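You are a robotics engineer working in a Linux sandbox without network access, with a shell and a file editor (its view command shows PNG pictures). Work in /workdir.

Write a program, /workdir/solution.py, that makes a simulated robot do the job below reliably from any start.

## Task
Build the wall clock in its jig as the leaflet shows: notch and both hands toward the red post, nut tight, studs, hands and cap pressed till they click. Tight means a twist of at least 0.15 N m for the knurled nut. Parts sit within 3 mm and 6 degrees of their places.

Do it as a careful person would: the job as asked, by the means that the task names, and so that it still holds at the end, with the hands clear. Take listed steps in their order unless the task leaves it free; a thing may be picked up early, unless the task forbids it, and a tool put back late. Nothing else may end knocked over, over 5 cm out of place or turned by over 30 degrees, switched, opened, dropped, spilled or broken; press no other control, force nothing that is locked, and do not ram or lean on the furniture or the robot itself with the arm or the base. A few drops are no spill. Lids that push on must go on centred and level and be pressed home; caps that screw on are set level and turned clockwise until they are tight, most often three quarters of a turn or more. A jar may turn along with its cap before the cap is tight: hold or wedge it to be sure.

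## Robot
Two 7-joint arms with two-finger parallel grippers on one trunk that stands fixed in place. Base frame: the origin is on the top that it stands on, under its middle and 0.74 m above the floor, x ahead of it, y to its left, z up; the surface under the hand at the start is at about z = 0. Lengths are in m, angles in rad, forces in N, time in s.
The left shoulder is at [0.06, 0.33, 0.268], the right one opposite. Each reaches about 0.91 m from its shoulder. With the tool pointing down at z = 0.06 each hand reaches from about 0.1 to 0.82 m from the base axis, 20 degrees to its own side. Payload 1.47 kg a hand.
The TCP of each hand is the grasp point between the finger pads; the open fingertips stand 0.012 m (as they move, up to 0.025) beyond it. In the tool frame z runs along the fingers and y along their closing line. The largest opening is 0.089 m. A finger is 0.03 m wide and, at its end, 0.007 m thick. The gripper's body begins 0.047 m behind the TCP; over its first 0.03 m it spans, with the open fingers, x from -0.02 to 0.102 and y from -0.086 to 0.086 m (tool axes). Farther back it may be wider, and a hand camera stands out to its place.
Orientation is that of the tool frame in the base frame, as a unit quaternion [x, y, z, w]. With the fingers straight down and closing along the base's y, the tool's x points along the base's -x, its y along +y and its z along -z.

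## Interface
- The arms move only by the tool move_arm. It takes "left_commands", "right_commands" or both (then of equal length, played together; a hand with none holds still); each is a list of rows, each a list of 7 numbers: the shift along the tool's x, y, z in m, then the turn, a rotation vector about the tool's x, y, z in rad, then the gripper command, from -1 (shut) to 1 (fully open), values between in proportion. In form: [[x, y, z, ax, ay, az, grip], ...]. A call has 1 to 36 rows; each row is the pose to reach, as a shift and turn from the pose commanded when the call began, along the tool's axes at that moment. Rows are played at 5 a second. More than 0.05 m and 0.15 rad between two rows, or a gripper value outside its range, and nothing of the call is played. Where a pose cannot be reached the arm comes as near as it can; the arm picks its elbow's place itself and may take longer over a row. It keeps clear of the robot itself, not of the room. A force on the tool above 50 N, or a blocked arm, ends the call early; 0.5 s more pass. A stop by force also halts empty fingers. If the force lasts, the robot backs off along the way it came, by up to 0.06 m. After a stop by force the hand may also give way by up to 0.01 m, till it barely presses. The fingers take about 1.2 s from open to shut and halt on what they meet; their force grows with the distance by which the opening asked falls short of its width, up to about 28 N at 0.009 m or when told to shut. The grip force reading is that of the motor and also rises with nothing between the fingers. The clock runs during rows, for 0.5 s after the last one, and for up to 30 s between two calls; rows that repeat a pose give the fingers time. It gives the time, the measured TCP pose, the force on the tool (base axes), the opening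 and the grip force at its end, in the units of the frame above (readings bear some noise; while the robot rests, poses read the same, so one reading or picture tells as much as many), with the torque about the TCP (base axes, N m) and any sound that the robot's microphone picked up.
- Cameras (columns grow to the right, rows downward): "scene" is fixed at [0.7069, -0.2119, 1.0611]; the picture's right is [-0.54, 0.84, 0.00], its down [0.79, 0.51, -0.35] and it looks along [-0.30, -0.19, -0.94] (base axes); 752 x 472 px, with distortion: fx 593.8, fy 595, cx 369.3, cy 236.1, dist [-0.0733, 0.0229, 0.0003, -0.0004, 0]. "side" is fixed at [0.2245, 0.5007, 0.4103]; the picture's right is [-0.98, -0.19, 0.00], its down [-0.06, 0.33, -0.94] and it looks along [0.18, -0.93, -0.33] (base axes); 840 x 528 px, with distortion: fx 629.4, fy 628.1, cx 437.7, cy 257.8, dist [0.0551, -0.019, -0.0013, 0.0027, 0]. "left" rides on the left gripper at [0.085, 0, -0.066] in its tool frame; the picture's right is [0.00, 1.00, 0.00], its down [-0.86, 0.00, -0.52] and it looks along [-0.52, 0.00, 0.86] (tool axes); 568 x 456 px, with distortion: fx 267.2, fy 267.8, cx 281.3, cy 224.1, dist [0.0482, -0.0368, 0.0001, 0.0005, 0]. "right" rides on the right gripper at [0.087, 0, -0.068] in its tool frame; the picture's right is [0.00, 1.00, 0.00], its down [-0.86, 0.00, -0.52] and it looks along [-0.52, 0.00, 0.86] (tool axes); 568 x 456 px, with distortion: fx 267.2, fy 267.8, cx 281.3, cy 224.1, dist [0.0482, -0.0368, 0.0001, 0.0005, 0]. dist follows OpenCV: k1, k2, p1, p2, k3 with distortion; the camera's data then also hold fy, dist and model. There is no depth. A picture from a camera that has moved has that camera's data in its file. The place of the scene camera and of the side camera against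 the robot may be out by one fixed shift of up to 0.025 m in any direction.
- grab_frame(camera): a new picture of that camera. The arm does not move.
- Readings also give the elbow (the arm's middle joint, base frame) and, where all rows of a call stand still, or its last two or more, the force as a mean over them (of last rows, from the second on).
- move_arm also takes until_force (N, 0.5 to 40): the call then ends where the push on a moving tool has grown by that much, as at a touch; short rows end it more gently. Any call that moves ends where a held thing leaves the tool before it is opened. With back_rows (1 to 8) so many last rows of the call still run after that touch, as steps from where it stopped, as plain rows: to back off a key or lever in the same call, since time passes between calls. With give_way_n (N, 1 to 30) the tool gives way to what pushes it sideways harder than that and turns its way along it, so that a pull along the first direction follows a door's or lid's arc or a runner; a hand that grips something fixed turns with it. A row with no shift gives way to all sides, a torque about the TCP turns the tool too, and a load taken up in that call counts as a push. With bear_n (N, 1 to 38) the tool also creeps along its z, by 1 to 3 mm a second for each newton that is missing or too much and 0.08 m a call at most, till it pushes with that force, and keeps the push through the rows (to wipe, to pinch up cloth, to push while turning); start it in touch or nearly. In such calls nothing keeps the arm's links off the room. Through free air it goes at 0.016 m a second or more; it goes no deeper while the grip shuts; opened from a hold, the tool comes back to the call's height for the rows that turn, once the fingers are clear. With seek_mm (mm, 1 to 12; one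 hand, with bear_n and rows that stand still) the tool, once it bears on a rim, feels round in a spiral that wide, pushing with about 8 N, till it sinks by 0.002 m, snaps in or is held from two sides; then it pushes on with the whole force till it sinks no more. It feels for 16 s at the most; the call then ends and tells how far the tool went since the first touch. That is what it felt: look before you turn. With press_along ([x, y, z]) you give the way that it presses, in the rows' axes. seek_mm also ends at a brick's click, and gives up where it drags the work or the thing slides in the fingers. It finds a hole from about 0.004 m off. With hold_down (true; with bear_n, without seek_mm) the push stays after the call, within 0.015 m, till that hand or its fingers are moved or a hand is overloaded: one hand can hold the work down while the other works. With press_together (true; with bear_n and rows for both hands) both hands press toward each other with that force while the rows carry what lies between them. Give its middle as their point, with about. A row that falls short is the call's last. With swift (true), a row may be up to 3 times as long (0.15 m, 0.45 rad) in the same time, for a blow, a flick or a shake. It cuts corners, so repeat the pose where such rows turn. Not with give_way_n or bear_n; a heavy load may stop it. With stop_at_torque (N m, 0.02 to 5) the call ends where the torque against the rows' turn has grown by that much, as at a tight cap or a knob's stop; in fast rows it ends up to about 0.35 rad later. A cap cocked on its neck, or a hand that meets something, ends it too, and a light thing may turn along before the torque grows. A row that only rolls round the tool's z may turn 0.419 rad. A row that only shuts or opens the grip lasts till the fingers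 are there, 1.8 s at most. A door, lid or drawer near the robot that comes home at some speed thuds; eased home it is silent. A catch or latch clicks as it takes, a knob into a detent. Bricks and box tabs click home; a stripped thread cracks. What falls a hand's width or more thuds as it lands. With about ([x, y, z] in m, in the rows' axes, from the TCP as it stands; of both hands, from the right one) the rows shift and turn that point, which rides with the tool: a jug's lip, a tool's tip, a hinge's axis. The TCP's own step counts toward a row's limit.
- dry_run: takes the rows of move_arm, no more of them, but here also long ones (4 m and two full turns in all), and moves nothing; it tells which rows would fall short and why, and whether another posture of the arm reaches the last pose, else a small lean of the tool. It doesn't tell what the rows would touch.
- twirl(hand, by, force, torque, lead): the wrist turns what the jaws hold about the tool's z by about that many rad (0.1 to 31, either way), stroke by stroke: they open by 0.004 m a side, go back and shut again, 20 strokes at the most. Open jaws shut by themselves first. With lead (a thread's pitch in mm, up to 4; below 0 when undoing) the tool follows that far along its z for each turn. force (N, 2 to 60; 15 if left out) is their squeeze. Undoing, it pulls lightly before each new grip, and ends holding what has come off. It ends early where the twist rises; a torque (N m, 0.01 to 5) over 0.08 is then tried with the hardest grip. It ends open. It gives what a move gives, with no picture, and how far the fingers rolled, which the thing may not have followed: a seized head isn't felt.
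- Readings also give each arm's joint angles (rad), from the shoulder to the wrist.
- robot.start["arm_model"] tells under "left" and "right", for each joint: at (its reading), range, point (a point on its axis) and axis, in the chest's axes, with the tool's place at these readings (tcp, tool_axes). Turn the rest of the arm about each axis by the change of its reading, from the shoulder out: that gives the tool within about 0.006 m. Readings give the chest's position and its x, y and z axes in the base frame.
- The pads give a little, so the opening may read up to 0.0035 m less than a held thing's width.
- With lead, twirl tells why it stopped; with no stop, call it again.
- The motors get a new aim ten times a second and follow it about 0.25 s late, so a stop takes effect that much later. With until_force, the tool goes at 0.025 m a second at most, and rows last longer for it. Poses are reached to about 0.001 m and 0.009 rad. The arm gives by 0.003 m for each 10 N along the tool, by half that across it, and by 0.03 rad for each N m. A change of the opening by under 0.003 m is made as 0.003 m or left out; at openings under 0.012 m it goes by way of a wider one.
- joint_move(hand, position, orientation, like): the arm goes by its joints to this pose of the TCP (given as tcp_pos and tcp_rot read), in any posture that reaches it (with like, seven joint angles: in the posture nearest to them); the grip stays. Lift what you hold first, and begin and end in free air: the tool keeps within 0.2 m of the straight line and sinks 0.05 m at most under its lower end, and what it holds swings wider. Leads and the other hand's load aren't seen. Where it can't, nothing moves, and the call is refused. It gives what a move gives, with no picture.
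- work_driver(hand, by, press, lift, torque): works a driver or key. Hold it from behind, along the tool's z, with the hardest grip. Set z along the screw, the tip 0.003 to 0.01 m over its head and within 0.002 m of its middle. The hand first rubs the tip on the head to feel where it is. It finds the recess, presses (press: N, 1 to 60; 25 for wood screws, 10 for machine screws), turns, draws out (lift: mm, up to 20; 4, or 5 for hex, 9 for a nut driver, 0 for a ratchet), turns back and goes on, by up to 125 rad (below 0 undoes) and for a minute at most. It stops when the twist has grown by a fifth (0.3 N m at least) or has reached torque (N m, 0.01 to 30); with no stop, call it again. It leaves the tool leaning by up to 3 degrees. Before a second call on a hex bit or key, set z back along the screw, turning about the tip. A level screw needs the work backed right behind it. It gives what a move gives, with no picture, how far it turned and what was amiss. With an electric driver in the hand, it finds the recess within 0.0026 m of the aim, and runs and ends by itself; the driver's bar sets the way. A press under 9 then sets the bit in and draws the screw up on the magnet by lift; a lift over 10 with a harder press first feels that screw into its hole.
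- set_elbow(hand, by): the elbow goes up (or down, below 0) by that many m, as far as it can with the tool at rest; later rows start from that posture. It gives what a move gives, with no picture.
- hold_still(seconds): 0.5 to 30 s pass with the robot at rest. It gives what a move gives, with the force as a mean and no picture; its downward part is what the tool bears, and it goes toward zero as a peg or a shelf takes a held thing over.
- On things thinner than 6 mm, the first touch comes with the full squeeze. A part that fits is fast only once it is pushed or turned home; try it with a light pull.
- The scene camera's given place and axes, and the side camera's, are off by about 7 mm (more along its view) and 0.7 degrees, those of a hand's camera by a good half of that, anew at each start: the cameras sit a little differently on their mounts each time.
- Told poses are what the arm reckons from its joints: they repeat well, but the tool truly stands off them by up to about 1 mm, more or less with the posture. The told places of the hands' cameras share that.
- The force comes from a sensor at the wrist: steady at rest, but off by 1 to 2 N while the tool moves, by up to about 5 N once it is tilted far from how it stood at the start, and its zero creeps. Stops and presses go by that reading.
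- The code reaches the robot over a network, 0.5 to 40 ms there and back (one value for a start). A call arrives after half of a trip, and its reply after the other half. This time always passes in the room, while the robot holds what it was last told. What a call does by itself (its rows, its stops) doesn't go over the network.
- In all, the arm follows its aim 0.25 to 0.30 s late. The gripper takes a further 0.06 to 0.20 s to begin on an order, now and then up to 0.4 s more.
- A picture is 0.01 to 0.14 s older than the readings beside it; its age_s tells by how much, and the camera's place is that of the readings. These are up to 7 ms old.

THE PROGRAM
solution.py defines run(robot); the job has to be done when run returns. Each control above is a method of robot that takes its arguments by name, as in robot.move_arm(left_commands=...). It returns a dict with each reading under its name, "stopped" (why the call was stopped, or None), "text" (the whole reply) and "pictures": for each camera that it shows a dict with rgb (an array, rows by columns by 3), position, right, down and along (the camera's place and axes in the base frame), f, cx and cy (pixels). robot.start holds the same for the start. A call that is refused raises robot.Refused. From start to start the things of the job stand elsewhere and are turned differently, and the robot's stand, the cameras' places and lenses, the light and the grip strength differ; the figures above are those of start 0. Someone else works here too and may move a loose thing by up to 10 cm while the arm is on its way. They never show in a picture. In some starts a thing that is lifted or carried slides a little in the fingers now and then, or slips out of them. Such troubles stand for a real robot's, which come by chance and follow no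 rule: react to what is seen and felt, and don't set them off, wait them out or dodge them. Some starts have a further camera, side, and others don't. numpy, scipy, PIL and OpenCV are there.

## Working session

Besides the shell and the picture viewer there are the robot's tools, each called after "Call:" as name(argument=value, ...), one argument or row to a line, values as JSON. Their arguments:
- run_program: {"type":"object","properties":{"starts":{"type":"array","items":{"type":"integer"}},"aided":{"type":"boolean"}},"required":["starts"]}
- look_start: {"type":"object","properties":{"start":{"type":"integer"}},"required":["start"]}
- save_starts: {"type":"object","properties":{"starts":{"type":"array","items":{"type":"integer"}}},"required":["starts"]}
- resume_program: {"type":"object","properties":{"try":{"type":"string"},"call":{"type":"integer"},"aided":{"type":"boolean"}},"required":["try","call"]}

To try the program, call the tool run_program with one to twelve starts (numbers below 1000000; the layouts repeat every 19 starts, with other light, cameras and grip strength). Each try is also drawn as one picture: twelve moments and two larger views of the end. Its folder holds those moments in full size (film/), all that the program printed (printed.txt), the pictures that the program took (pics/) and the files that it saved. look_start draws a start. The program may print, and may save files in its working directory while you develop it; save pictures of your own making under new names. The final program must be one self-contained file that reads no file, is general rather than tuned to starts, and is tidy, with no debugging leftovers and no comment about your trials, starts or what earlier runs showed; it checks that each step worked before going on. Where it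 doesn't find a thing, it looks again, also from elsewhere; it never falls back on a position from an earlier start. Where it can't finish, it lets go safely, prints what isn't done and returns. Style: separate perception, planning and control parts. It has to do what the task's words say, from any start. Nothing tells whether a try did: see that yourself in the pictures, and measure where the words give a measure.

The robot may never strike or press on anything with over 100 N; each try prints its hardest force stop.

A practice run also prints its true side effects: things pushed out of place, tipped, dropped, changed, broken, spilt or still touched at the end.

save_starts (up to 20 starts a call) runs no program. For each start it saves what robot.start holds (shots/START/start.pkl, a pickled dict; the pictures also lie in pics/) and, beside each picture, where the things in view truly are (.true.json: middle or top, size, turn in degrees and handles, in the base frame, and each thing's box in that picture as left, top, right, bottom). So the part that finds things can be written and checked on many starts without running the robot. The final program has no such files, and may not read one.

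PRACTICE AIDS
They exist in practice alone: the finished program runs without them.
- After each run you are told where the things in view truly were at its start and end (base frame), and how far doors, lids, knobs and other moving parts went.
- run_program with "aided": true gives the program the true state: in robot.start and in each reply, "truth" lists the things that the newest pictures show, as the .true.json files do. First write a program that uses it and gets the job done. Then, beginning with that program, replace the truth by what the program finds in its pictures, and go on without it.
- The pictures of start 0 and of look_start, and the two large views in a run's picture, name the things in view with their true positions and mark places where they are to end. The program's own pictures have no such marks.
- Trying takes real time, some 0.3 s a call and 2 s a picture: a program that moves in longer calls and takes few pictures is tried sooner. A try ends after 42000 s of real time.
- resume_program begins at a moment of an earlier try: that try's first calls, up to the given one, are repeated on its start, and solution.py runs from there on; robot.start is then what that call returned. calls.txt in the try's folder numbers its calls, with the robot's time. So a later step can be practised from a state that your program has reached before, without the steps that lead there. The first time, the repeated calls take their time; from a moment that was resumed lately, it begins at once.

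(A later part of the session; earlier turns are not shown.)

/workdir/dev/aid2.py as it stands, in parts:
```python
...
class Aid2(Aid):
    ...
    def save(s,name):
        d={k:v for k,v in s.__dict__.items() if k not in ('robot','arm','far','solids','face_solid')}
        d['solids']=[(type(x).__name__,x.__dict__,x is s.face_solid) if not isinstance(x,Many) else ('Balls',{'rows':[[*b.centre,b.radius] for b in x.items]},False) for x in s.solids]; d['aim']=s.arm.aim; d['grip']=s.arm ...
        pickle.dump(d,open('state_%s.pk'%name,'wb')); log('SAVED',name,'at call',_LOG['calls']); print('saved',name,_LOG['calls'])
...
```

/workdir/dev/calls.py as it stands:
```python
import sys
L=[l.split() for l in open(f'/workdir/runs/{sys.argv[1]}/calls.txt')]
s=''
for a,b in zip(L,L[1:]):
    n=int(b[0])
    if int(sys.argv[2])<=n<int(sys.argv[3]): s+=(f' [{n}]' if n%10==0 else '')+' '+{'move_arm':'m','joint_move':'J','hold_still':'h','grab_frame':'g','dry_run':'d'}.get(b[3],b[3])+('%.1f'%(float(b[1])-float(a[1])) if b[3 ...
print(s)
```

View /workdir/runs/092_start353/film.png

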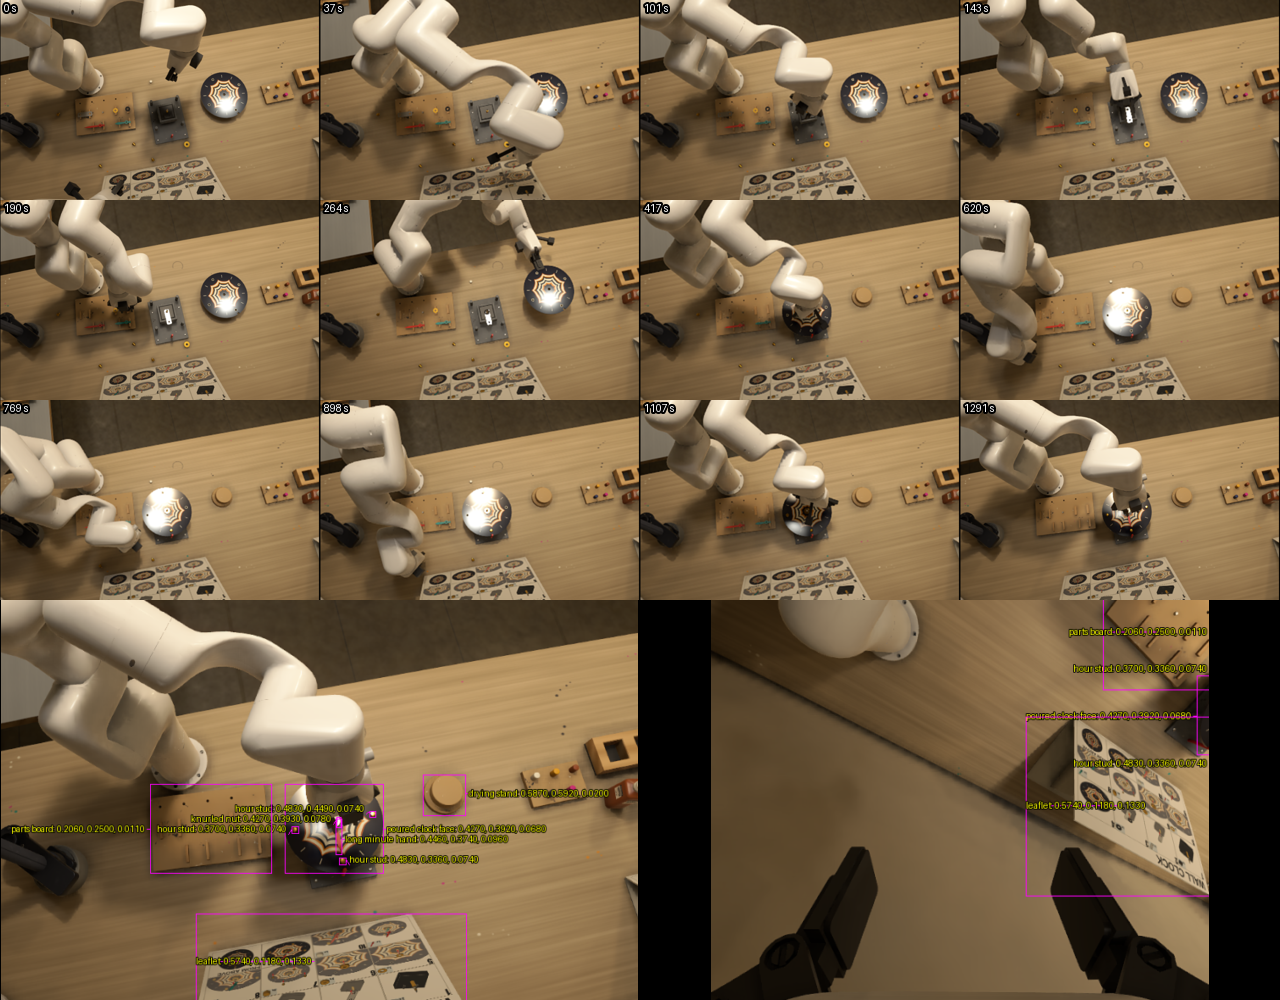

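```bash
cd /workdir && ls runs/092_start353/pics | grep png | tail -14; grep -n -i "click" runs/092_start353/calls.txt | head -20; cat dev/sheet.py; cat dev/slips.py; python3 dev/calls.py 092_start366 405 430; python3 dev/calls.py 092_start369 308 335
```

```text
764_left.png
767_left.png
773_left.png
776_left.png
794_left.png
799_left.png
812_left.png
816_left.png
819_left.png
822_left.png
827_left.png
830_left.png
863_left.png
866_left.png
import glob,os,sys,numpy as np
from PIL import Image, ImageDraw
run,lo,n=sys.argv[1],int(sys.argv[2]),int(sys.argv[3])
L=[l.split() for l in open(f'runs/{run}/calls.txt')]
g=[int(l[0]) for l in L if l[3]=='grab_frame']
ps=[p for p in sorted(glob.glob(f'runs/{run}/pics/*.png'),key=lambda p:int(os.path.basename(p).split('_')[0])) if not os.path.basename(p).startswith('000_')]
calls=[c for c in g if c>=lo][:n]
S=Image.new('RGB',(4*400,(n+3)//4*321))
for i,c in enumerate(calls):
    im=Image.open(ps[g.index(c)]).convert('RGB').resize((400,321)); ImageDraw.Draw(im).text((4,4),f'{c} {os.path.basename(ps[g.index(c)])}',fill=(255,255,0)); S.paste(im,(i%4*400,i//4*321))
S.save('view/sheet.png')
import glob,sys
for r in sys.argv[1:]:
    L=[l.split() for l in open(r+'/calls.txt')]
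    print(r,len(L),[(b[0],round(float(b[1])-float(a[1]),1),c[3]) for a,b,c in zip(L,L[1:],L[2:]) if b[3]=='hold_still' and float(b[1])-float(a[1])>1.85 and c[3]!='grab_frame'])
 m1.2 m2.4 m0.8 m1.4 h [410] m0.8 m1.1 m1.0 J2.0 h m1.6 m1.3 h g J3.1 [420] h g J2.1 h g J5.8 h g J2.9 h
 m1.1 m2.5 [310] m0.7 m1.4 h m0.7 m1.2 m1.0 J2.6 h m1.6 m1.3 [320] h g J1.4 h g J2.0 h g J2.3 h [330] g J4.5 h g J1.8
```

```bash
cd /workdir && python3 dev/sheet.py 092_start353 735 12 && cp view/sheet.png view/sheet_353.png; python3 dev/sheet.py 092_start366 390 16 && cp view/sheet.png view/sheet_366.png; python3 dev/sheet.py 092_start369 295 16 && cp view/sheet.png view/sheet_369.png
```

```text
(no output)
```

View /workdir/runs/092_start353/pics/866_left.png

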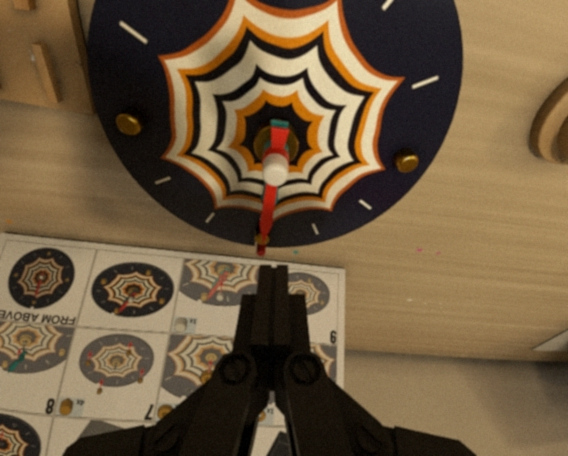

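View /workdir/view/sheet_353.png

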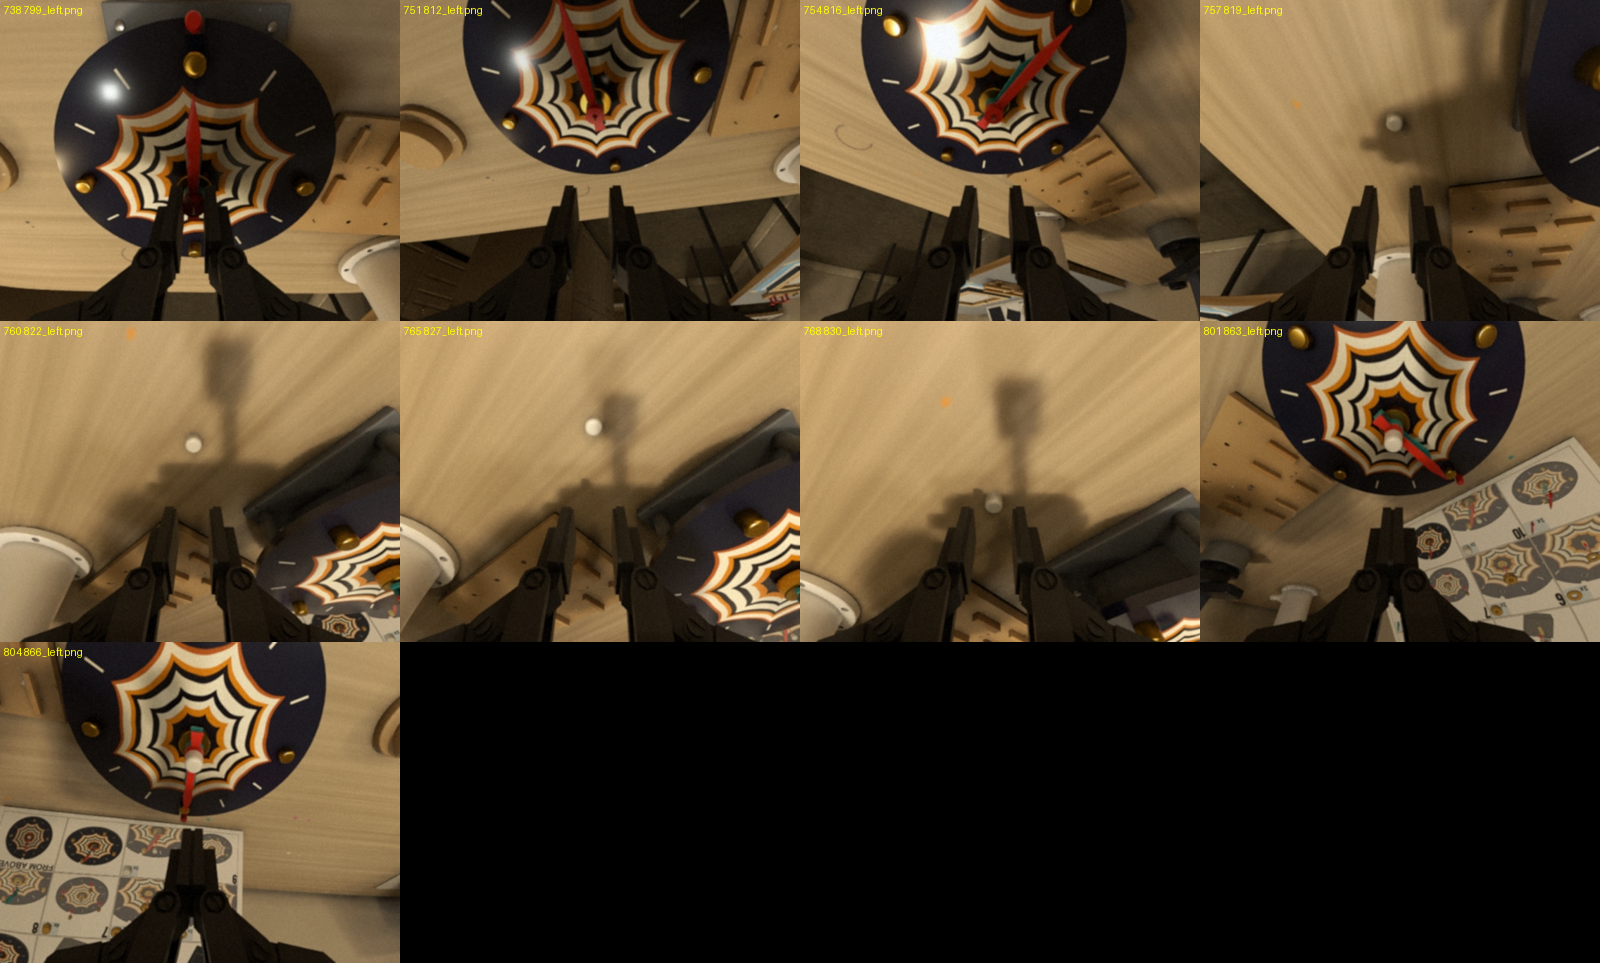

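View /workdir/view/sheet_366.png

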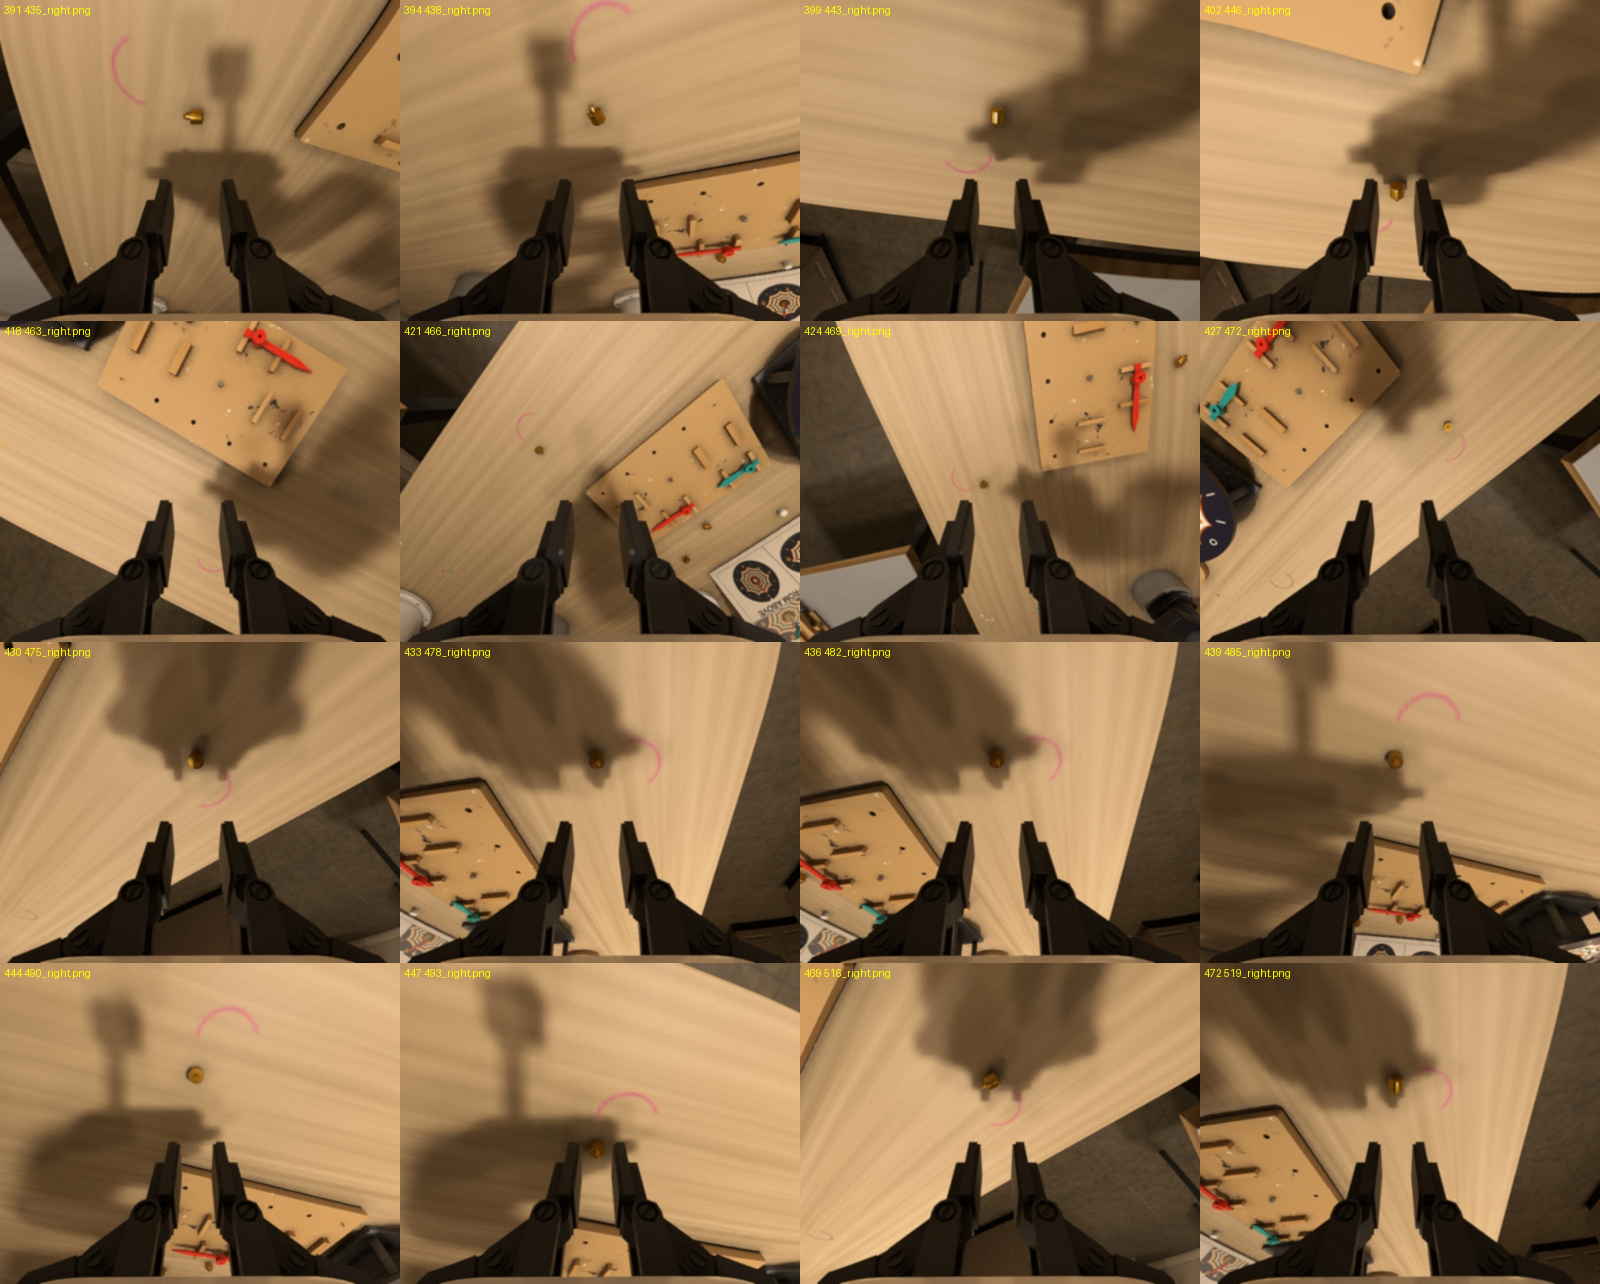

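View /workdir/view/sheet_369.png

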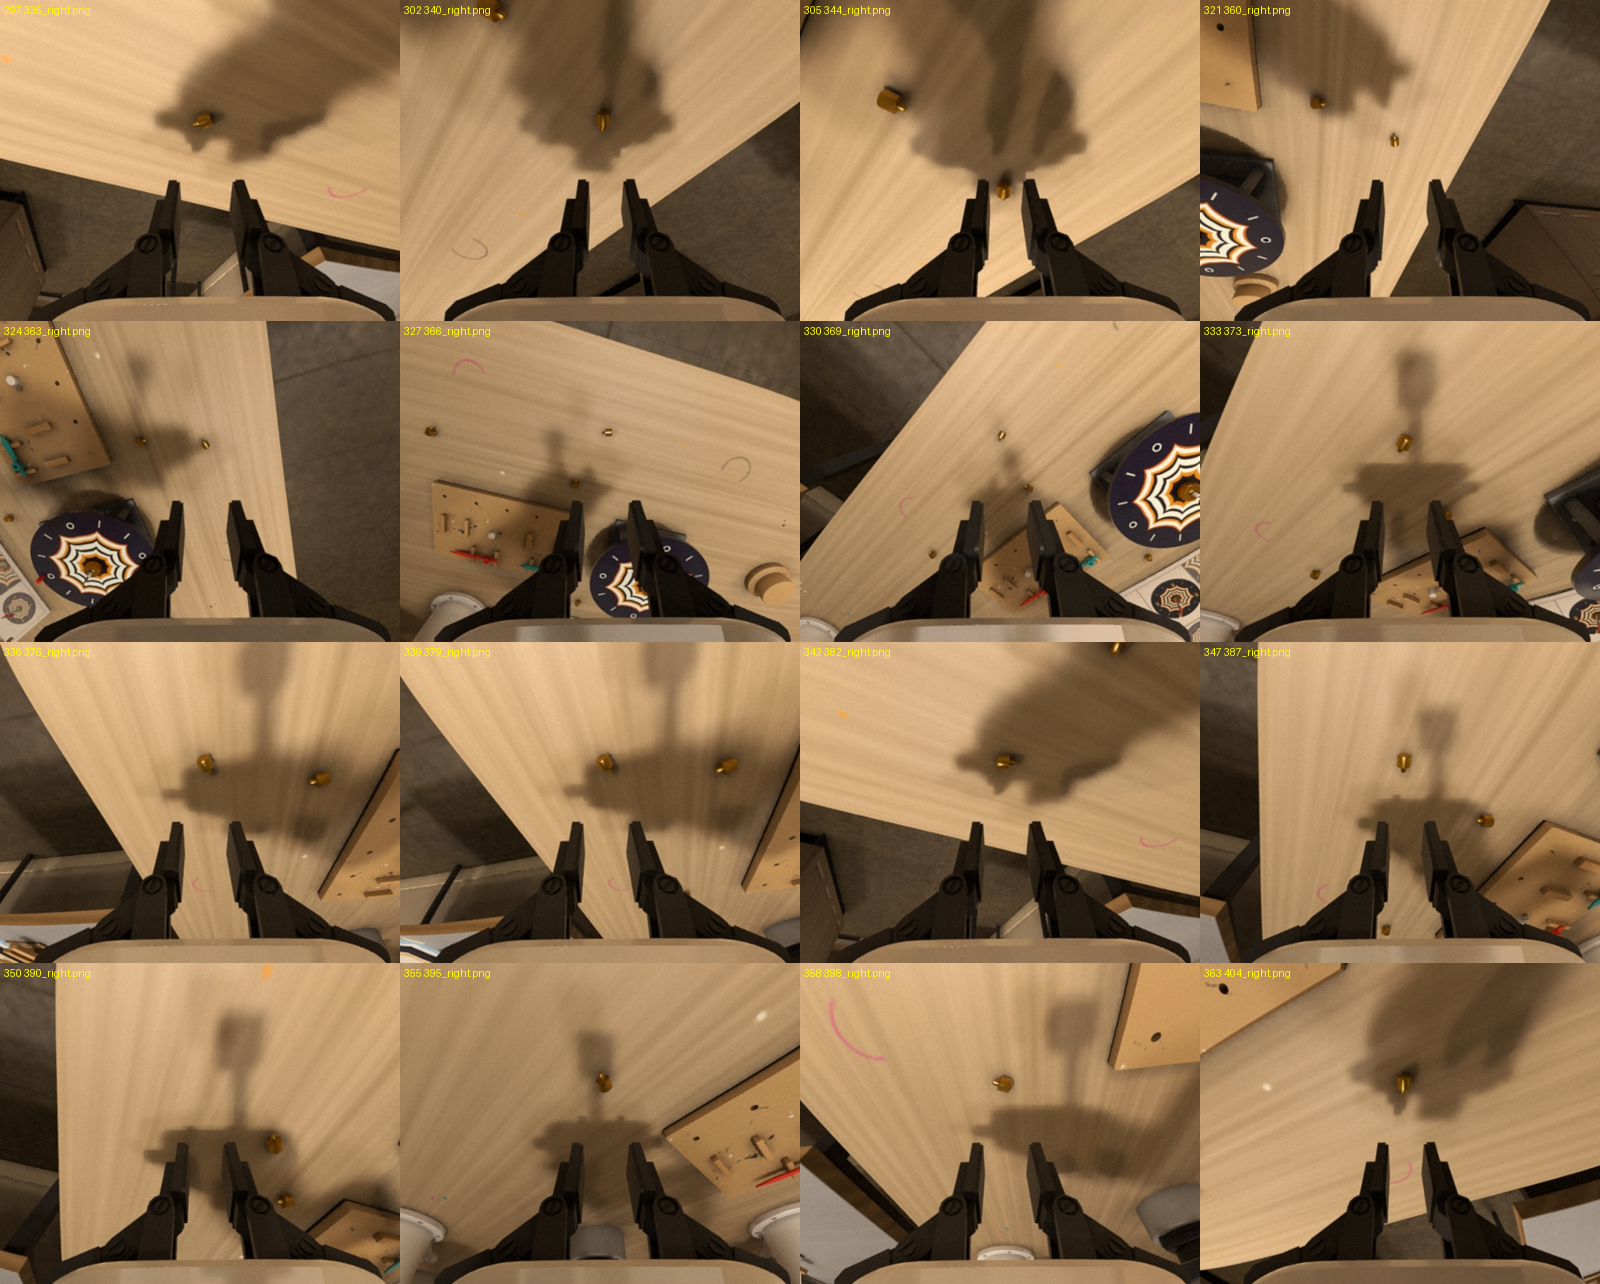

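```bash
cd /workdir && cmp solution.py dev/final_9.py && echo same; grep -nE "^(import|from) " solution.py; grep -nE "open\(|np\.load|imread|imwrite|pickle|truth|\.save|DBG|sleep" solution.py; grep -n "print(" solution.py; python3 dev/lint.py solution.py | head -30; sed -n 1,30p solution.py; tail -75 solution.py
```

```text
same
6:import copy
7:import itertools
8:from contextlib import suppress
9:from dataclasses import dataclass, replace
10:from functools import cached_property, partial
12:import cv2
13:import numpy as np
14:from scipy import ndimage, optimize
15:from scipy.spatial.transform import Rotation
3595:        print("Not done:", shortfall)
WORD 98 """Where the lines start + t * way enter and leave the solid, grown by the margin."""
WORD 1239 found = optimize.least_squares(lambda trial: errors(pose_for(trial - 100)), np.full(6, 100.0), loss="soft_l1",
WORD 1345 model = start["arm_model"][side]
WORD 1346 chest = make_pose(start["chest position"], np.array(start["chest axes"], float).T)
WORD 1488 """Postures between which straight joint moves lead from start to goal, or None. `roam` allows for detours."""
WORD 1987 """The start and the end of a level stroke of the tool, or None if there is no room for it."""
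WORD 2366 """Goes to the start of the best chain of poses that the arm can pass, and tells which it is, or None.
WORD 2553 """Goes to above the start of the best of the strokes, and gives that stroke."""
WORD 2588 """Lowers the load from the height `start` to its seat, trying offsets until it has passed all barriers.
WORD 2996 self.bench = bench = Bench(find_jig(arms, self.robot.start["pictures"]))
"""Builds the wall clock in its jig with the arm that stands nearer to it.

The file has five parts: geometry and the kit's dimensions, perception, planning, control and the job itself.
Lengths are in metres, angles in radians, forces in newtons. A pose is a 4 x 4 matrix in the base frame.
"""
import copy
import itertools
from contextlib import suppress
from dataclasses import dataclass, replace
from functools import cached_property, partial

import cv2
import numpy as np
from scipy import ndimage, optimize
from scipy.spatial.transform import Rotation

# ======================================================================================================================
# Geometry
# ======================================================================================================================

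X, Y, Z = np.eye(3)


class Trouble(Exception):
    """A step could not be done."""


def unit(vector):
    vector = np.asarray(vector, float)
    return vector / np.linalg.norm(vector, axis=-1, keepdims=True)
                bench.seat_face()
                return
            error, support = self.scout.measure_seated(part)
            if support > 0.55 and np.linalg.norm(error[:2, 3]) < 0.006 and error[2, 3] > -0.0012:
                bench.stack.append(part)
                return
        if isinstance(thing, Body):
            self.scout.missing.append(thing)
        if thing is not FACE:
            self.scout.look_for(thing, point)

    def empty_hand(self):
        """Sets down what the hand holds: a flat part goes back to where it lay if it can, the rest to an open spot."""
        rig = self.rig
        for attempt in range(4):
            rig.rise(SHAFT_TIP + 0.025)
            if rig.load is None:
                self.arm.set_opening(0.03)  # a thin or soft thing may still be between the fingers
                return
            thing = rig.load.thing
            with suppress(Trouble):
                if thing is FACE:
                    rig.set_down([rig.load.origin])
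                elif isinstance(thing, Body) or attempt > 0:
                    self.put_away()
                else:
                    self.bench.waiting[thing] = rig.set_down([rig.load.origin])
        if rig.load is not None:
            raise Trouble(f"the {rig.load.thing.name} could not be set down")

    def recover(self):
        """After a step has failed: puts down what the hand holds, lifts it clear and finds what has been dropped."""
        rig = self.rig
        self.empty_hand()
        if rig.dropped is not None:
            (thing, point), rig.dropped = rig.dropped, None
            self.retrieve(thing, point)

    def stand_clear(self):
        """Leaves the hand empty and well above the clock."""
        with suppress(Trouble, self.robot.Refused):
            self.empty_hand()
        if self.rig.load is not None:
            self.rig.let_go()
        self.rig.rise(0.2)

    def persist(self, step):
        """Tries a step until it works. If it never does, tells what went wrong last."""
        reason = None
        for _ in range(self.ATTEMPTS):
            try:
                if reason is not None and self.rig is not None:
                    self.recover()
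                step()
                return None
            except Exception as trouble:  # whatever went wrong, the hand has to let go safely
                reason = str(trouble)
        return reason

    def build(self):
        """Does the steps in turn, and tells what is not done."""
        steps = self.steps()
        for number, (name, step) in enumerate(steps):
            reason = self.persist(step)
            if reason is not None:
                self.faults += [f"{name}: {reason}"] + [later for later, _ in steps[number + 1:]]
                break
        if self.rig is not None:
            self.stand_clear()
        return self.faults


def run(robot):
    for shortfall in Job(robot).build():
        print("Not done:", shortfall)
```

Call:
run_program(
  starts=[370,371,373,374,375,376,377],
)

```text
start 370: the program ran to its end; ended at 1337 s after 847 calls; force stops 0; side effects: none; picture: runs/093_start370/film.png
truly, at the start (base frame, m): steel hanger middle [0.252, 0.154, 0.023], turned 135.0 degrees; rubber washer middle [0.382, 0.283, 0.024], turned -135.0 degrees; poured clock face middle [0.648, 0.531, 0.043], turned -147.0 degrees; brass washer middle [0.345, 0.246, 0.023], turned -135.0 degrees; knurled nut middle [0.4, 0.068, 0.005], turned -65.0 degrees; hour stud middle [0.199, 0.371, 0.006], turned -149.0 degrees; hour stud middle [0.39, 0.459, 0.006], turned -170.0 degrees; hour stud middle [0.173, 0.094, 0.006], turned -155.0 degrees; hour stud middle [0.591, 0.254, 0.006], turned 99.0 degrees; short hour hand middle [0.403, 0.224, 0.026], turned 135.0 degrees; long minute hand middle [0.318, 0.139, 0.026], turned 135.0 degrees; white cap middle [0.468, 0.109, 0.006], turned -77.0 degrees; clock movement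 middle [0.498, 0.393, 0.075], turned -135.0 degrees; parts board middle [0.315, 0.209, 0.011], turned -135.0 degrees; leaflet middle [0.64, 0.091, 0.133], turned -135.0 degrees; drying stand middle [0.648, 0.531, 0.02], turned -147.0 degrees
truly, at the end (base frame, m): steel hanger middle [0.512, 0.378, 0.062], turned -135.0 degrees; rubber washer middle [0.497, 0.393, 0.064], turned -136.0 degrees; poured clock face middle [0.498, 0.394, 0.068], turned -135.0 degrees; brass washer middle [0.498, 0.393, 0.072], turned -107.0 degrees; knurled nut middle [0.498, 0.393, 0.078], turned -42.0 degrees; hour stud middle [0.442, 0.451, 0.074], turned 90.0 degrees; hour stud middle [0.554, 0.337, 0.074], turned -91.0 degrees; hour stud middle [0.441, 0.337, 0.074], turned 124.0 degrees; hour stud middle [0.555, 0.45, 0.074], turned 2.0 degrees; short hour hand middle [0.509, 0.381, 0.089], turned -135.0 degrees; long minute hand middle [0.516, 0.374, 0.096], turned -135.0 degrees; white cap middle [0.498, 0.393, 0.106], turned -33.0 degrees; clock movement middle [0.498, 0.393, 0.075], turned -135.0 degrees; drying stand middle [0.648, 0.531, 0.02], turned -147.0 degrees; parts board middle [0.315, 0.209, 0.011], turned -135.0 degrees; leaflet middle [0.64, 0.091, 0.133], turned -135.0 degrees

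start 371: the program ran to its end; ended at 1442 s after 912 calls; force stops 0; side effects: none; picture: runs/093_start371/film.png
truly, at the start (base frame, m): steel hanger middle [0.297, -0.101, 0.023], turned 19.0 degrees; rubber washer middle [0.357, -0.274, 0.024], turned 109.0 degrees; poured clock face middle [0.697, -0.592, 0.043], turned 160.0 degrees; brass washer middle [0.34, -0.225, 0.023], turned 109.0 degrees; knurled nut middle [0.576, -0.333, 0.005], turned -109.0 degrees; hour stud middle [0.52, -0.472, 0.016], turned 61.0 degrees; hour stud middle [0.536, -0.408, 0.016], turned 153.0 degrees; hour stud middle [0.231, -0.309, 0.006], turned -144.0 degrees; hour stud middle [0.521, -0.257, 0.006], turned -173.0 degrees; short hour hand middle [0.295, -0.268, 0.026], turned 19.0 degrees; long minute hand middle [0.255, -0.154, 0.026], turned 19.0 degrees; white cap middle [0.568, -0.472, 0.006], turned 41.0 degrees; clock movement middle [0.463, -0.428, 0.075], turned 135.0 degrees; leaflet middle [0.278, -0.676, 0.133], turned 148.0 degrees; parts board middle [0.32, -0.181, 0.011], turned 109.0 degrees; drying stand middle [0.697, -0.592, 0.02], turned 160.0 degrees
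truly, at the end (base frame, m): steel hanger middle [0.448, -0.443, 0.062], turned 134.0 degrees; rubber washer middle [0.463, -0.427, 0.064], turned 75.0 degrees; poured clock face middle [0.462, -0.427, 0.068], turned 135.0 degrees; brass washer middle [0.462, -0.428, 0.072], turned 75.0 degrees; knurled nut middle [0.463, -0.428, 0.078], turned -141.0 degrees; hour stud middle [0.405, -0.371, 0.074], turned 33.0 degrees; hour stud middle [0.406, -0.484, 0.074], turned 72.0 degrees; hour stud middle [0.518, -0.37, 0.074], turned 89.0 degrees; hour stud middle [0.519, -0.483, 0.074], turned 85.0 degrees; short hour hand middle [0.451, -0.439, 0.089], turned 135.0 degrees; long minute hand middle [0.444, -0.446, 0.096], turned 135.0 degrees; white cap middle [0.463, -0.428, 0.106], turned 57.0 degrees; clock movement middle [0.463, -0.428, 0.075], turned 135.0 degrees; leaflet middle [0.278, -0.676, 0.133], turned 148.0 degrees; parts board middle [0.32, -0.181, 0.011], turned 109.0 degrees; drying stand middle [0.697, -0.592, 0.02], turned 160.0 degrees

start 373: the program ran to its end; ended at 1272 s after 801 calls; force stops 0; side effects: none; picture: runs/093_start373/film.png
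truly, at the start (base frame, m): steel hanger middle [0.26, -0.146, 0.023], turned 45.0 degrees; rubber washer middle [0.389, -0.276, 0.024], turned 135.0 degrees; poured clock face middle [0.674, -0.614, 0.043], turned 169.0 degrees; brass washer middle [0.352, -0.239, 0.023], turned 135.0 degrees; knurled nut middle [0.297, -0.383, 0.005], turned -118.0 degrees; hour stud middle [0.185, -0.069, 0.006], turned 63.0 degrees; hour stud middle [0.176, -0.108, 0.006], turned 161.0 degrees; hour stud middle [0.261, -0.361, 0.006], turned -6.0 degrees; hour stud middle [0.451, -0.279, 0.006], turned -154.0 degrees; short hour hand middle [0.33, -0.297, 0.026], turned 45.0 degrees; long minute hand middle [0.245, -0.212, 0.026], turned 45.0 degrees; white cap middle [0.292, -0.111, 0.02], turned -104.0 degrees; leaflet middle [0.325, -0.64, 0.133], turned 132.0 degrees; parts board middle [0.315, -0.209, 0.011], turned 135.0 degrees
truly, at the end (base frame, m): steel hanger middle [0.484, -0.407, 0.062], turned 134.0 degrees; rubber washer middle [0.499, -0.391, 0.064], turned 107.0 degrees; poured clock face middle [0.499, -0.391, 0.068], turned 136.0 degrees; brass washer middle [0.498, -0.392, 0.072], turned 104.0 degrees; knurled nut middle [0.499, -0.392, 0.078], turned 115.0 degrees; hour stud middle [0.554, -0.334, 0.074], turned 92.0 degrees; hour stud middle [0.441, -0.336, 0.074], turned 94.0 degrees; hour stud middle [0.556, -0.447, 0.074], turned 92.0 degrees; hour stud middle [0.443, -0.449, 0.074], turned 63.0 degrees; short hour hand middle [0.487, -0.404, 0.089], turned 135.0 degrees; long minute hand middle [0.48, -0.411, 0.096], turned 135.0 degrees; white cap middle [0.499, -0.392, 0.106], turned -150.0 degrees; clock movement middle [0.499, -0.392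, 0.075], turned 135.0 degrees; parts board middle [0.315, -0.209, 0.011], turned 135.0 degrees; leaflet middle [0.325, -0.64, 0.133], turned 132.0 degrees; drying stand middle [0.674, -0.614, 0.02], turned 169.0 degrees

start 374: the program ran to its end; ended at 1548 s after 1002 calls; force stops 0; side effects: none; picture: runs/093_start374/film.png
truly, at the start (base frame, m): steel hanger middle [0.147, 0.015, 0.023], turned 129.0 degrees; rubber washer middle [0.289, 0.13, 0.024], turned -141.0 degrees; poured clock face middle [0.47, 0.443, 0.043], turned -129.0 degrees; brass washer middle [0.249, 0.097, 0.023], turned -141.0 degrees; knurled nut middle [0.4, 0.212, 0.015], turned 147.0 degrees; hour stud middle [0.297, 0.402, 0.006], turned 173.0 degrees; hour stud middle [0.261, 0.304, 0.006], turned 56.0 degrees; hour stud middle [0.375, 0.125, 0.008], turned -119.0 degrees; hour stud middle [0.106, -0.12, 0.006], turned -22.0 degrees; short hour hand middle [0.305, 0.069, 0.026], turned 129.0 degrees; long minute hand middle [0.211, -0.006, 0.026], turned 129.0 degrees; white cap middle [0.414, 0.255, 0.016], turned -124.0 degrees; drying stand middle [0.47, 0.443, 0.02], turned -129.0 degrees; leaflet middle [0.549, 0.028, 0.133], turned -132.0 degrees; parts board middle [0.215, 0.063, 0.011], turned -141.0 degrees; clock movement middle [0.357, 0.251, 0.075], turned -135.0 degrees
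truly, at the end (base frame, m): steel hanger middle [0.371, 0.236, 0.062], turned -136.0 degrees; rubber washer middle [0.357, 0.251, 0.064], turned -104.0 degrees; poured clock face middle [0.356, 0.251, 0.068], turned -135.0 degrees; brass washer middle [0.356, 0.25, 0.072], turned -106.0 degrees; knurled nut middle [0.356, 0.251, 0.078], turned 99.0 degrees; hour stud middle [0.3, 0.308, 0.074], turned 66.0 degrees; hour stud middle [0.3, 0.194, 0.074], turned 52.0 degrees; hour stud middle [0.413, 0.308, 0.074], turned 6.0 degrees; hour stud middle [0.413, 0.195, 0.074], turned 32.0 degrees; short hour hand middle [0.368, 0.239, 0.089], turned -135.0 degrees; long minute hand middle [0.375, 0.232, 0.096], turned -135.0 degrees; white cap middle [0.356, 0.251, 0.106], turned -38.0 degrees; clock movement middle [0.356, 0.251, 0.075], turned -135.0 degrees; parts board middle [0.215, 0.063, 0.011], turned -141.0 degrees; drying stand middle [0.47, 0.443, 0.02], turned -129.0 degrees; leaflet middle [0.549, 0.028, 0.133], turned -132.0 degrees

start 375: the program ran to its end; ended at 1306 s after 833 calls; force stops 0; side effects: none; picture: runs/093_start375/film.png
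truly, at the start (base frame, m): steel hanger middle [0.252, 0.154, 0.023], turned 135.0 degrees; rubber washer middle [0.382, 0.283, 0.024], turned -135.0 degrees; poured clock face middle [0.7, 0.596, 0.043], turned -137.0 degrees; brass washer middle [0.345, 0.246, 0.023], turned -135.0 degrees; knurled nut middle [0.458, 0.003, 0.005], turned 177.0 degrees; hour stud middle [0.188, 0.319, 0.006], turned -94.0 degrees; hour stud middle [0.199, 0.276, 0.006], turned -21.0 degrees; hour stud middle [0.465, 0.358, 0.016], turned 161.0 degrees; hour stud middle [0.502, 0.166, 0.006], turned 156.0 degrees; short hour hand middle [0.403, 0.224, 0.026], turned 135.0 degrees; long minute hand middle [0.318, 0.139, 0.026], turned 135.0 degrees; white cap middle [0.53, 0.236, 0.006], turned 6.0 degrees; clock movement middle [0.498, 0.393, 0.075], turned -135.0 degrees; parts board middle [0.315, 0.209, 0.011], turned -135.0 degrees; leaflet middle [0.708, 0.133, 0.133], turned -135.0 degrees
truly, at the end (base frame, m): steel hanger middle [0.513, 0.378, 0.062], turned -135.0 degrees; rubber washer middle [0.498, 0.392, 0.064], turned -104.0 degrees; poured clock face middle [0.498, 0.394, 0.068], turned -135.0 degrees; brass washer middle [0.497, 0.393, 0.072], turned -106.0 degrees; knurled nut middle [0.498, 0.393, 0.078], turned -157.0 degrees; hour stud middle [0.441, 0.337, 0.074], turned 76.0 degrees; hour stud middle [0.442, 0.45, 0.074], turned 98.0 degrees; hour stud middle [0.555, 0.45, 0.074], turned -108.0 degrees; hour stud middle [0.555, 0.337, 0.074], turned -94.0 degrees; short hour hand middle [0.51, 0.381, 0.089], turned -135.0 degrees; long minute hand middle [0.517, 0.374, 0.096], turned -135.0 degrees; white cap middle [0.498, 0.393, 0.106], turned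 21.0 degrees; clock movement middle [0.498, 0.393, 0.075], turned -135.0 degrees; parts board middle [0.315, 0.209, 0.011], turned -135.0 degrees; leaflet middle [0.708, 0.133, 0.133], turned -135.0 degrees; drying stand middle [0.7, 0.595, 0.02], turned -137.0 degrees

start 376: the program ran to its end; ended at 1406 s after 911 calls; force stops 0; side effects: none; picture: runs/093_start376/film.png
truly, at the start (base frame, m): steel hanger middle [0.237, -0.195, 0.023], turned 38.0 degrees; rubber washer middle [0.349, -0.339, 0.024], turned 128.0 degrees; poured clock face middle [0.673, -0.604, 0.043], turned 100.0 degrees; brass washer middle [0.317, -0.298, 0.023], turned 128.0 degrees; knurled nut middle [0.182, -0.339, 0.005], turned -138.0 degrees; hour stud middle [0.432, -0.343, 0.006], turned 112.0 degrees; hour stud middle [0.473, -0.53, 0.006], turned -35.0 degrees; hour stud middle [0.466, -0.08, 0.006], turned 55.0 degrees; hour stud middle [0.527, -0.224, 0.006], turned -79.0 degrees; short hour hand middle [0.288, -0.354, 0.026], turned 38.0 degrees; long minute hand middle [0.214, -0.259, 0.026], turned 38.0 degrees; white cap middle [0.289, -0.276, 0.02], turned 179.0 degrees; clock movement middle [0.463, -0.428, 0.075], turned 135.0 degrees; leaflet middle [0.374, -0.705, 0.133], turned 128.0 degrees; parts board middle [0.284, -0.264, 0.011], turned 128.0 degrees
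truly, at the end (base frame, m): steel hanger middle [0.448, -0.443, 0.062], turned 136.0 degrees; rubber washer middle [0.463, -0.428, 0.064], turned 106.0 degrees; poured clock face middle [0.464, -0.428, 0.068], turned 135.0 degrees; brass washer middle [0.463, -0.428, 0.072], turned 103.0 degrees; knurled nut middle [0.463, -0.428, 0.078], turned -145.0 degrees; hour stud middle [0.407, -0.371, 0.074], turned 88.0 degrees; hour stud middle [0.52, -0.372, 0.074], turned 47.0 degrees; hour stud middle [0.52, -0.485, 0.074], turned 85.0 degrees; hour stud middle [0.407, -0.484, 0.074], turned 88.0 degrees; short hour hand middle [0.451, -0.44, 0.089], turned 135.0 degrees; long minute hand middle [0.444, -0.447, 0.096], turned 135.0 degrees; white cap middle [0.463, -0.428, 0.106], turned 121.0 degrees; clock movement middle [0.463, -0.428, 0.075], turned 135.0 degrees; parts board middle [0.284, -0.264, 0.011], turned 128.0 degrees; leaflet middle [0.374, -0.705, 0.133], turned 128.0 degrees; drying stand middle [0.673, -0.604, 0.02], turned 100.0 degrees

start 377: the program ran to its end; ended at 1345 s after 857 calls; force stops 0; side effects: none; picture: runs/093_start377/film.png
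truly, at the start (base frame, m): steel hanger middle [0.228, 0.187, 0.023], turned 139.0 degrees; rubber washer middle [0.348, 0.325, 0.024], turned -131.0 degrees; poured clock face middle [0.593, 0.708, 0.043], turned -114.0 degrees; brass washer middle [0.314, 0.286, 0.023], turned -131.0 degrees; knurled nut middle [0.384, 0.518, 0.005], turned -153.0 degrees; hour stud middle [0.395, 0.363, 0.006], turned 67.0 degrees; hour stud middle [0.405, 0.436, 0.006], turned 112.0 degrees; hour stud middle [0.237, 0.432, 0.006], turned -22.0 degrees; hour stud middle [0.429, 0.135, 0.006], turned 62.0 degrees; short hour hand middle [0.373, 0.268, 0.026], turned 139.0 degrees; long minute hand middle [0.295, 0.177, 0.026], turned 139.0 degrees; white cap middle [0.17, 0.365, 0.006], turned -127.0 degrees; clock movement middle [0.498, 0.463, 0.075], turned -135.0 degrees; parts board middle [0.286, 0.246, 0.011], turned -131.0 degrees
truly, at the end (base frame, m): steel hanger middle [0.513, 0.449, 0.062], turned -136.0 degrees; rubber washer middle [0.499, 0.463, 0.064], turned -97.0 degrees; poured clock face middle [0.498, 0.464, 0.068], turned -135.0 degrees; brass washer middle [0.498, 0.464, 0.072], turned -105.0 degrees; knurled nut middle [0.498, 0.463, 0.078], turned 161.0 degrees; hour stud middle [0.442, 0.407, 0.074], turned -76.0 degrees; hour stud middle [0.555, 0.407, 0.074], turned 69.0 degrees; hour stud middle [0.442, 0.52, 0.074], turned -92.0 degrees; hour stud middle [0.555, 0.52, 0.074], turned -90.0 degrees; short hour hand middle [0.51, 0.452, 0.089], turned -135.0 degrees; long minute hand middle [0.517, 0.445, 0.096], turned -135.0 degrees; white cap middle [0.498, 0.463, 0.106], turned -157.0 degrees; clock movement middle [0.498, 0.463, 0.075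], turned -135.0 degrees; drying stand middle [0.593, 0.708, 0.02], turned -114.0 degrees; parts board middle [0.286, 0.246, 0.011], turned -131.0 degrees; leaflet middle [0.759, 0.27, 0.133], turned -143.0 degrees
```

```bash
cd /workdir && for d in runs/093_start*; do echo "== $d: $(wc -c < $d/printed.txt) bytes"; cat $d/printed.txt | head; done; python3 dev/slips.py runs/093_start*; grep -n "dropped" solution.py; grep -n "hold_still" solution.py; sed -n 1,4p runs/093_start374/calls.txt; grep -nE "TIGHT|torque=" solution.py
```

```text
== runs/093_start370: 0 bytes
== runs/093_start371: 0 bytes
== runs/093_start373: 0 bytes
== runs/093_start374: 0 bytes
== runs/093_start375: 0 bytes
== runs/093_start376: 0 bytes
== runs/093_start377: 0 bytes
runs/093_start370 847 []
runs/093_start371 912 [('110', 2.1, 'move_arm'), ('797', 2.1, 'move_arm')]
runs/093_start373 793 []
runs/093_start374 1002 []
runs/093_start375 833 []
runs/093_start376 904 []
runs/093_start377 855 []
1596:    OUTSKIRTS = [((0.23, -0.62), (0.48, 0.4)), ((-0.33, -0.9), (0.48, -0.52))]  # where a dropped part may roll to
2322:        self.dropped = None  # what has slipped out, and where
2334:        return self.load is not None or self.dropped is not None
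2526:        self.dropped, self.load = (load.thing, self.load_pose[:3, 3]), None
3159:                rig.dropped = part, bench.waiting.pop(part)[:3, 3]
3259:        self.rig.dropped = BODIES.get(part, part), self.bench.shaft[:3, 3]
3490:            self.rig.dropped = STUD_BODY, bench.hole(bench.studs.pop())[:3, 3]
3552:        """After a step has failed: puts down what the hand holds, lifts it clear and finds what has been dropped."""
3555:        if rig.dropped is not None:
3556:            (thing, point), rig.dropped = rig.dropped, None
2278:        self.call("hold_still", self.aim, seconds=seconds)
1 2.4 s joint_move
2 3.9 s move_arm
3 5.6 s joint_move
4 7.1 s joint_move
2964:    TIGHT = 0.22  # N m
3288:                 stop_at_torque=0.15)
3382:            arm.call("twirl", None, hand=arm.side, by=9, torque=self.TIGHT)
3388:                stopped = arm.play(twist, stop_at_torque=0.19)["stopped"]
```

```bash
cd /workdir && sed -n 2505,2532p solution.py; python3 dev/calls.py 093_start371 100 135; python3 dev/calls.py 093_start371 785 825; python3 dev/sheet.py 093_start371 92 8 && cp view/sheet.png view/a.png; python3 dev/sheet.py 093_start371 778 8 && cp view/sheet.png view/b.png; python3 -c "
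from PIL import Image
a,b=Image.open('view/a.png'),Image.open('view/b.png')
S=Image.new('RGB',(a.width,a.height+b.height)); S.paste(a,(0,0)); S.paste(b,(0,a.height)); S.save('view/sheet_371.png')"
```

```text
        """Begins to lift what the fingers have shut on, and tells whether it follows."""
        self.withdraw(grasp.back(LOW_HEADROOM), 0.012)
        pull = (self.arm.wrench - unloaded)[:3] @ grasp.way
        return pull < 7 or not self.arm.touch((grasp.back(0.03) - self.arm.aim)[:3, 3], 20, 0.002)

    def check_load(self, look=False):
        """Raises Trouble if what the hand held has left it, or has turned in it.

        The opening tells little about the soft rubber washer, so that is looked for, on any doubt or on request."""
        arm, load = self.arm, self.load
        if load is None or not (look or arm.lost_load or arm.opening < load.width - 0.0017):
            return
        if not look:
            arm.wait(1.5)
        if load.thing is RUBBER and self.holds_rubber():
            arm.lost_load, load.width = False, arm.opening
            return
        arm.lost_load = False
        if arm.opening > arm.asked_opening + 0.003:
            load.width = arm.opening
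            raise Trouble(f"the {load.thing.name} turned in the fingers")
        self.dropped, self.load = (load.thing, self.load_pose[:3, 3]), None
        raise Trouble(f"the {load.thing.name} slipped out of the fingers")

    def holds_rubber(self):
        """The washer doesn't show against the black movement; there it counts as held until its seat is looked at."""
        pose = self.load_pose
        on_shaft = np.linalg.norm((pose - self.bench.shaft)[:2, 3]) < 0.007 and pose[2, 3] < SHAFT_TIP + 0.006
 [100] g m1.2 m2.7 m0.8 m1.4 h m0.8 m1.1 m0.8 J3.2 [110] h m1.5 m1.3 h g J3.3 h g J2.2 h [120] g J3.4 h g J2.8 h g J2.0 h g [130] J2.5 h g J1.0 J1.8
 g m3.0 h g m1.2 [790] m2.2 m1.3 h m0.7 m1.2 m0.7 J2.1 h m0.9 m1.4 [800] h g J2.6 h g J3.7 J0.9 h g J2.1 [810] J3.8 h g J1.7 h g J1.9 h g m8.8 [820] J5.1 d h g m2.9
```

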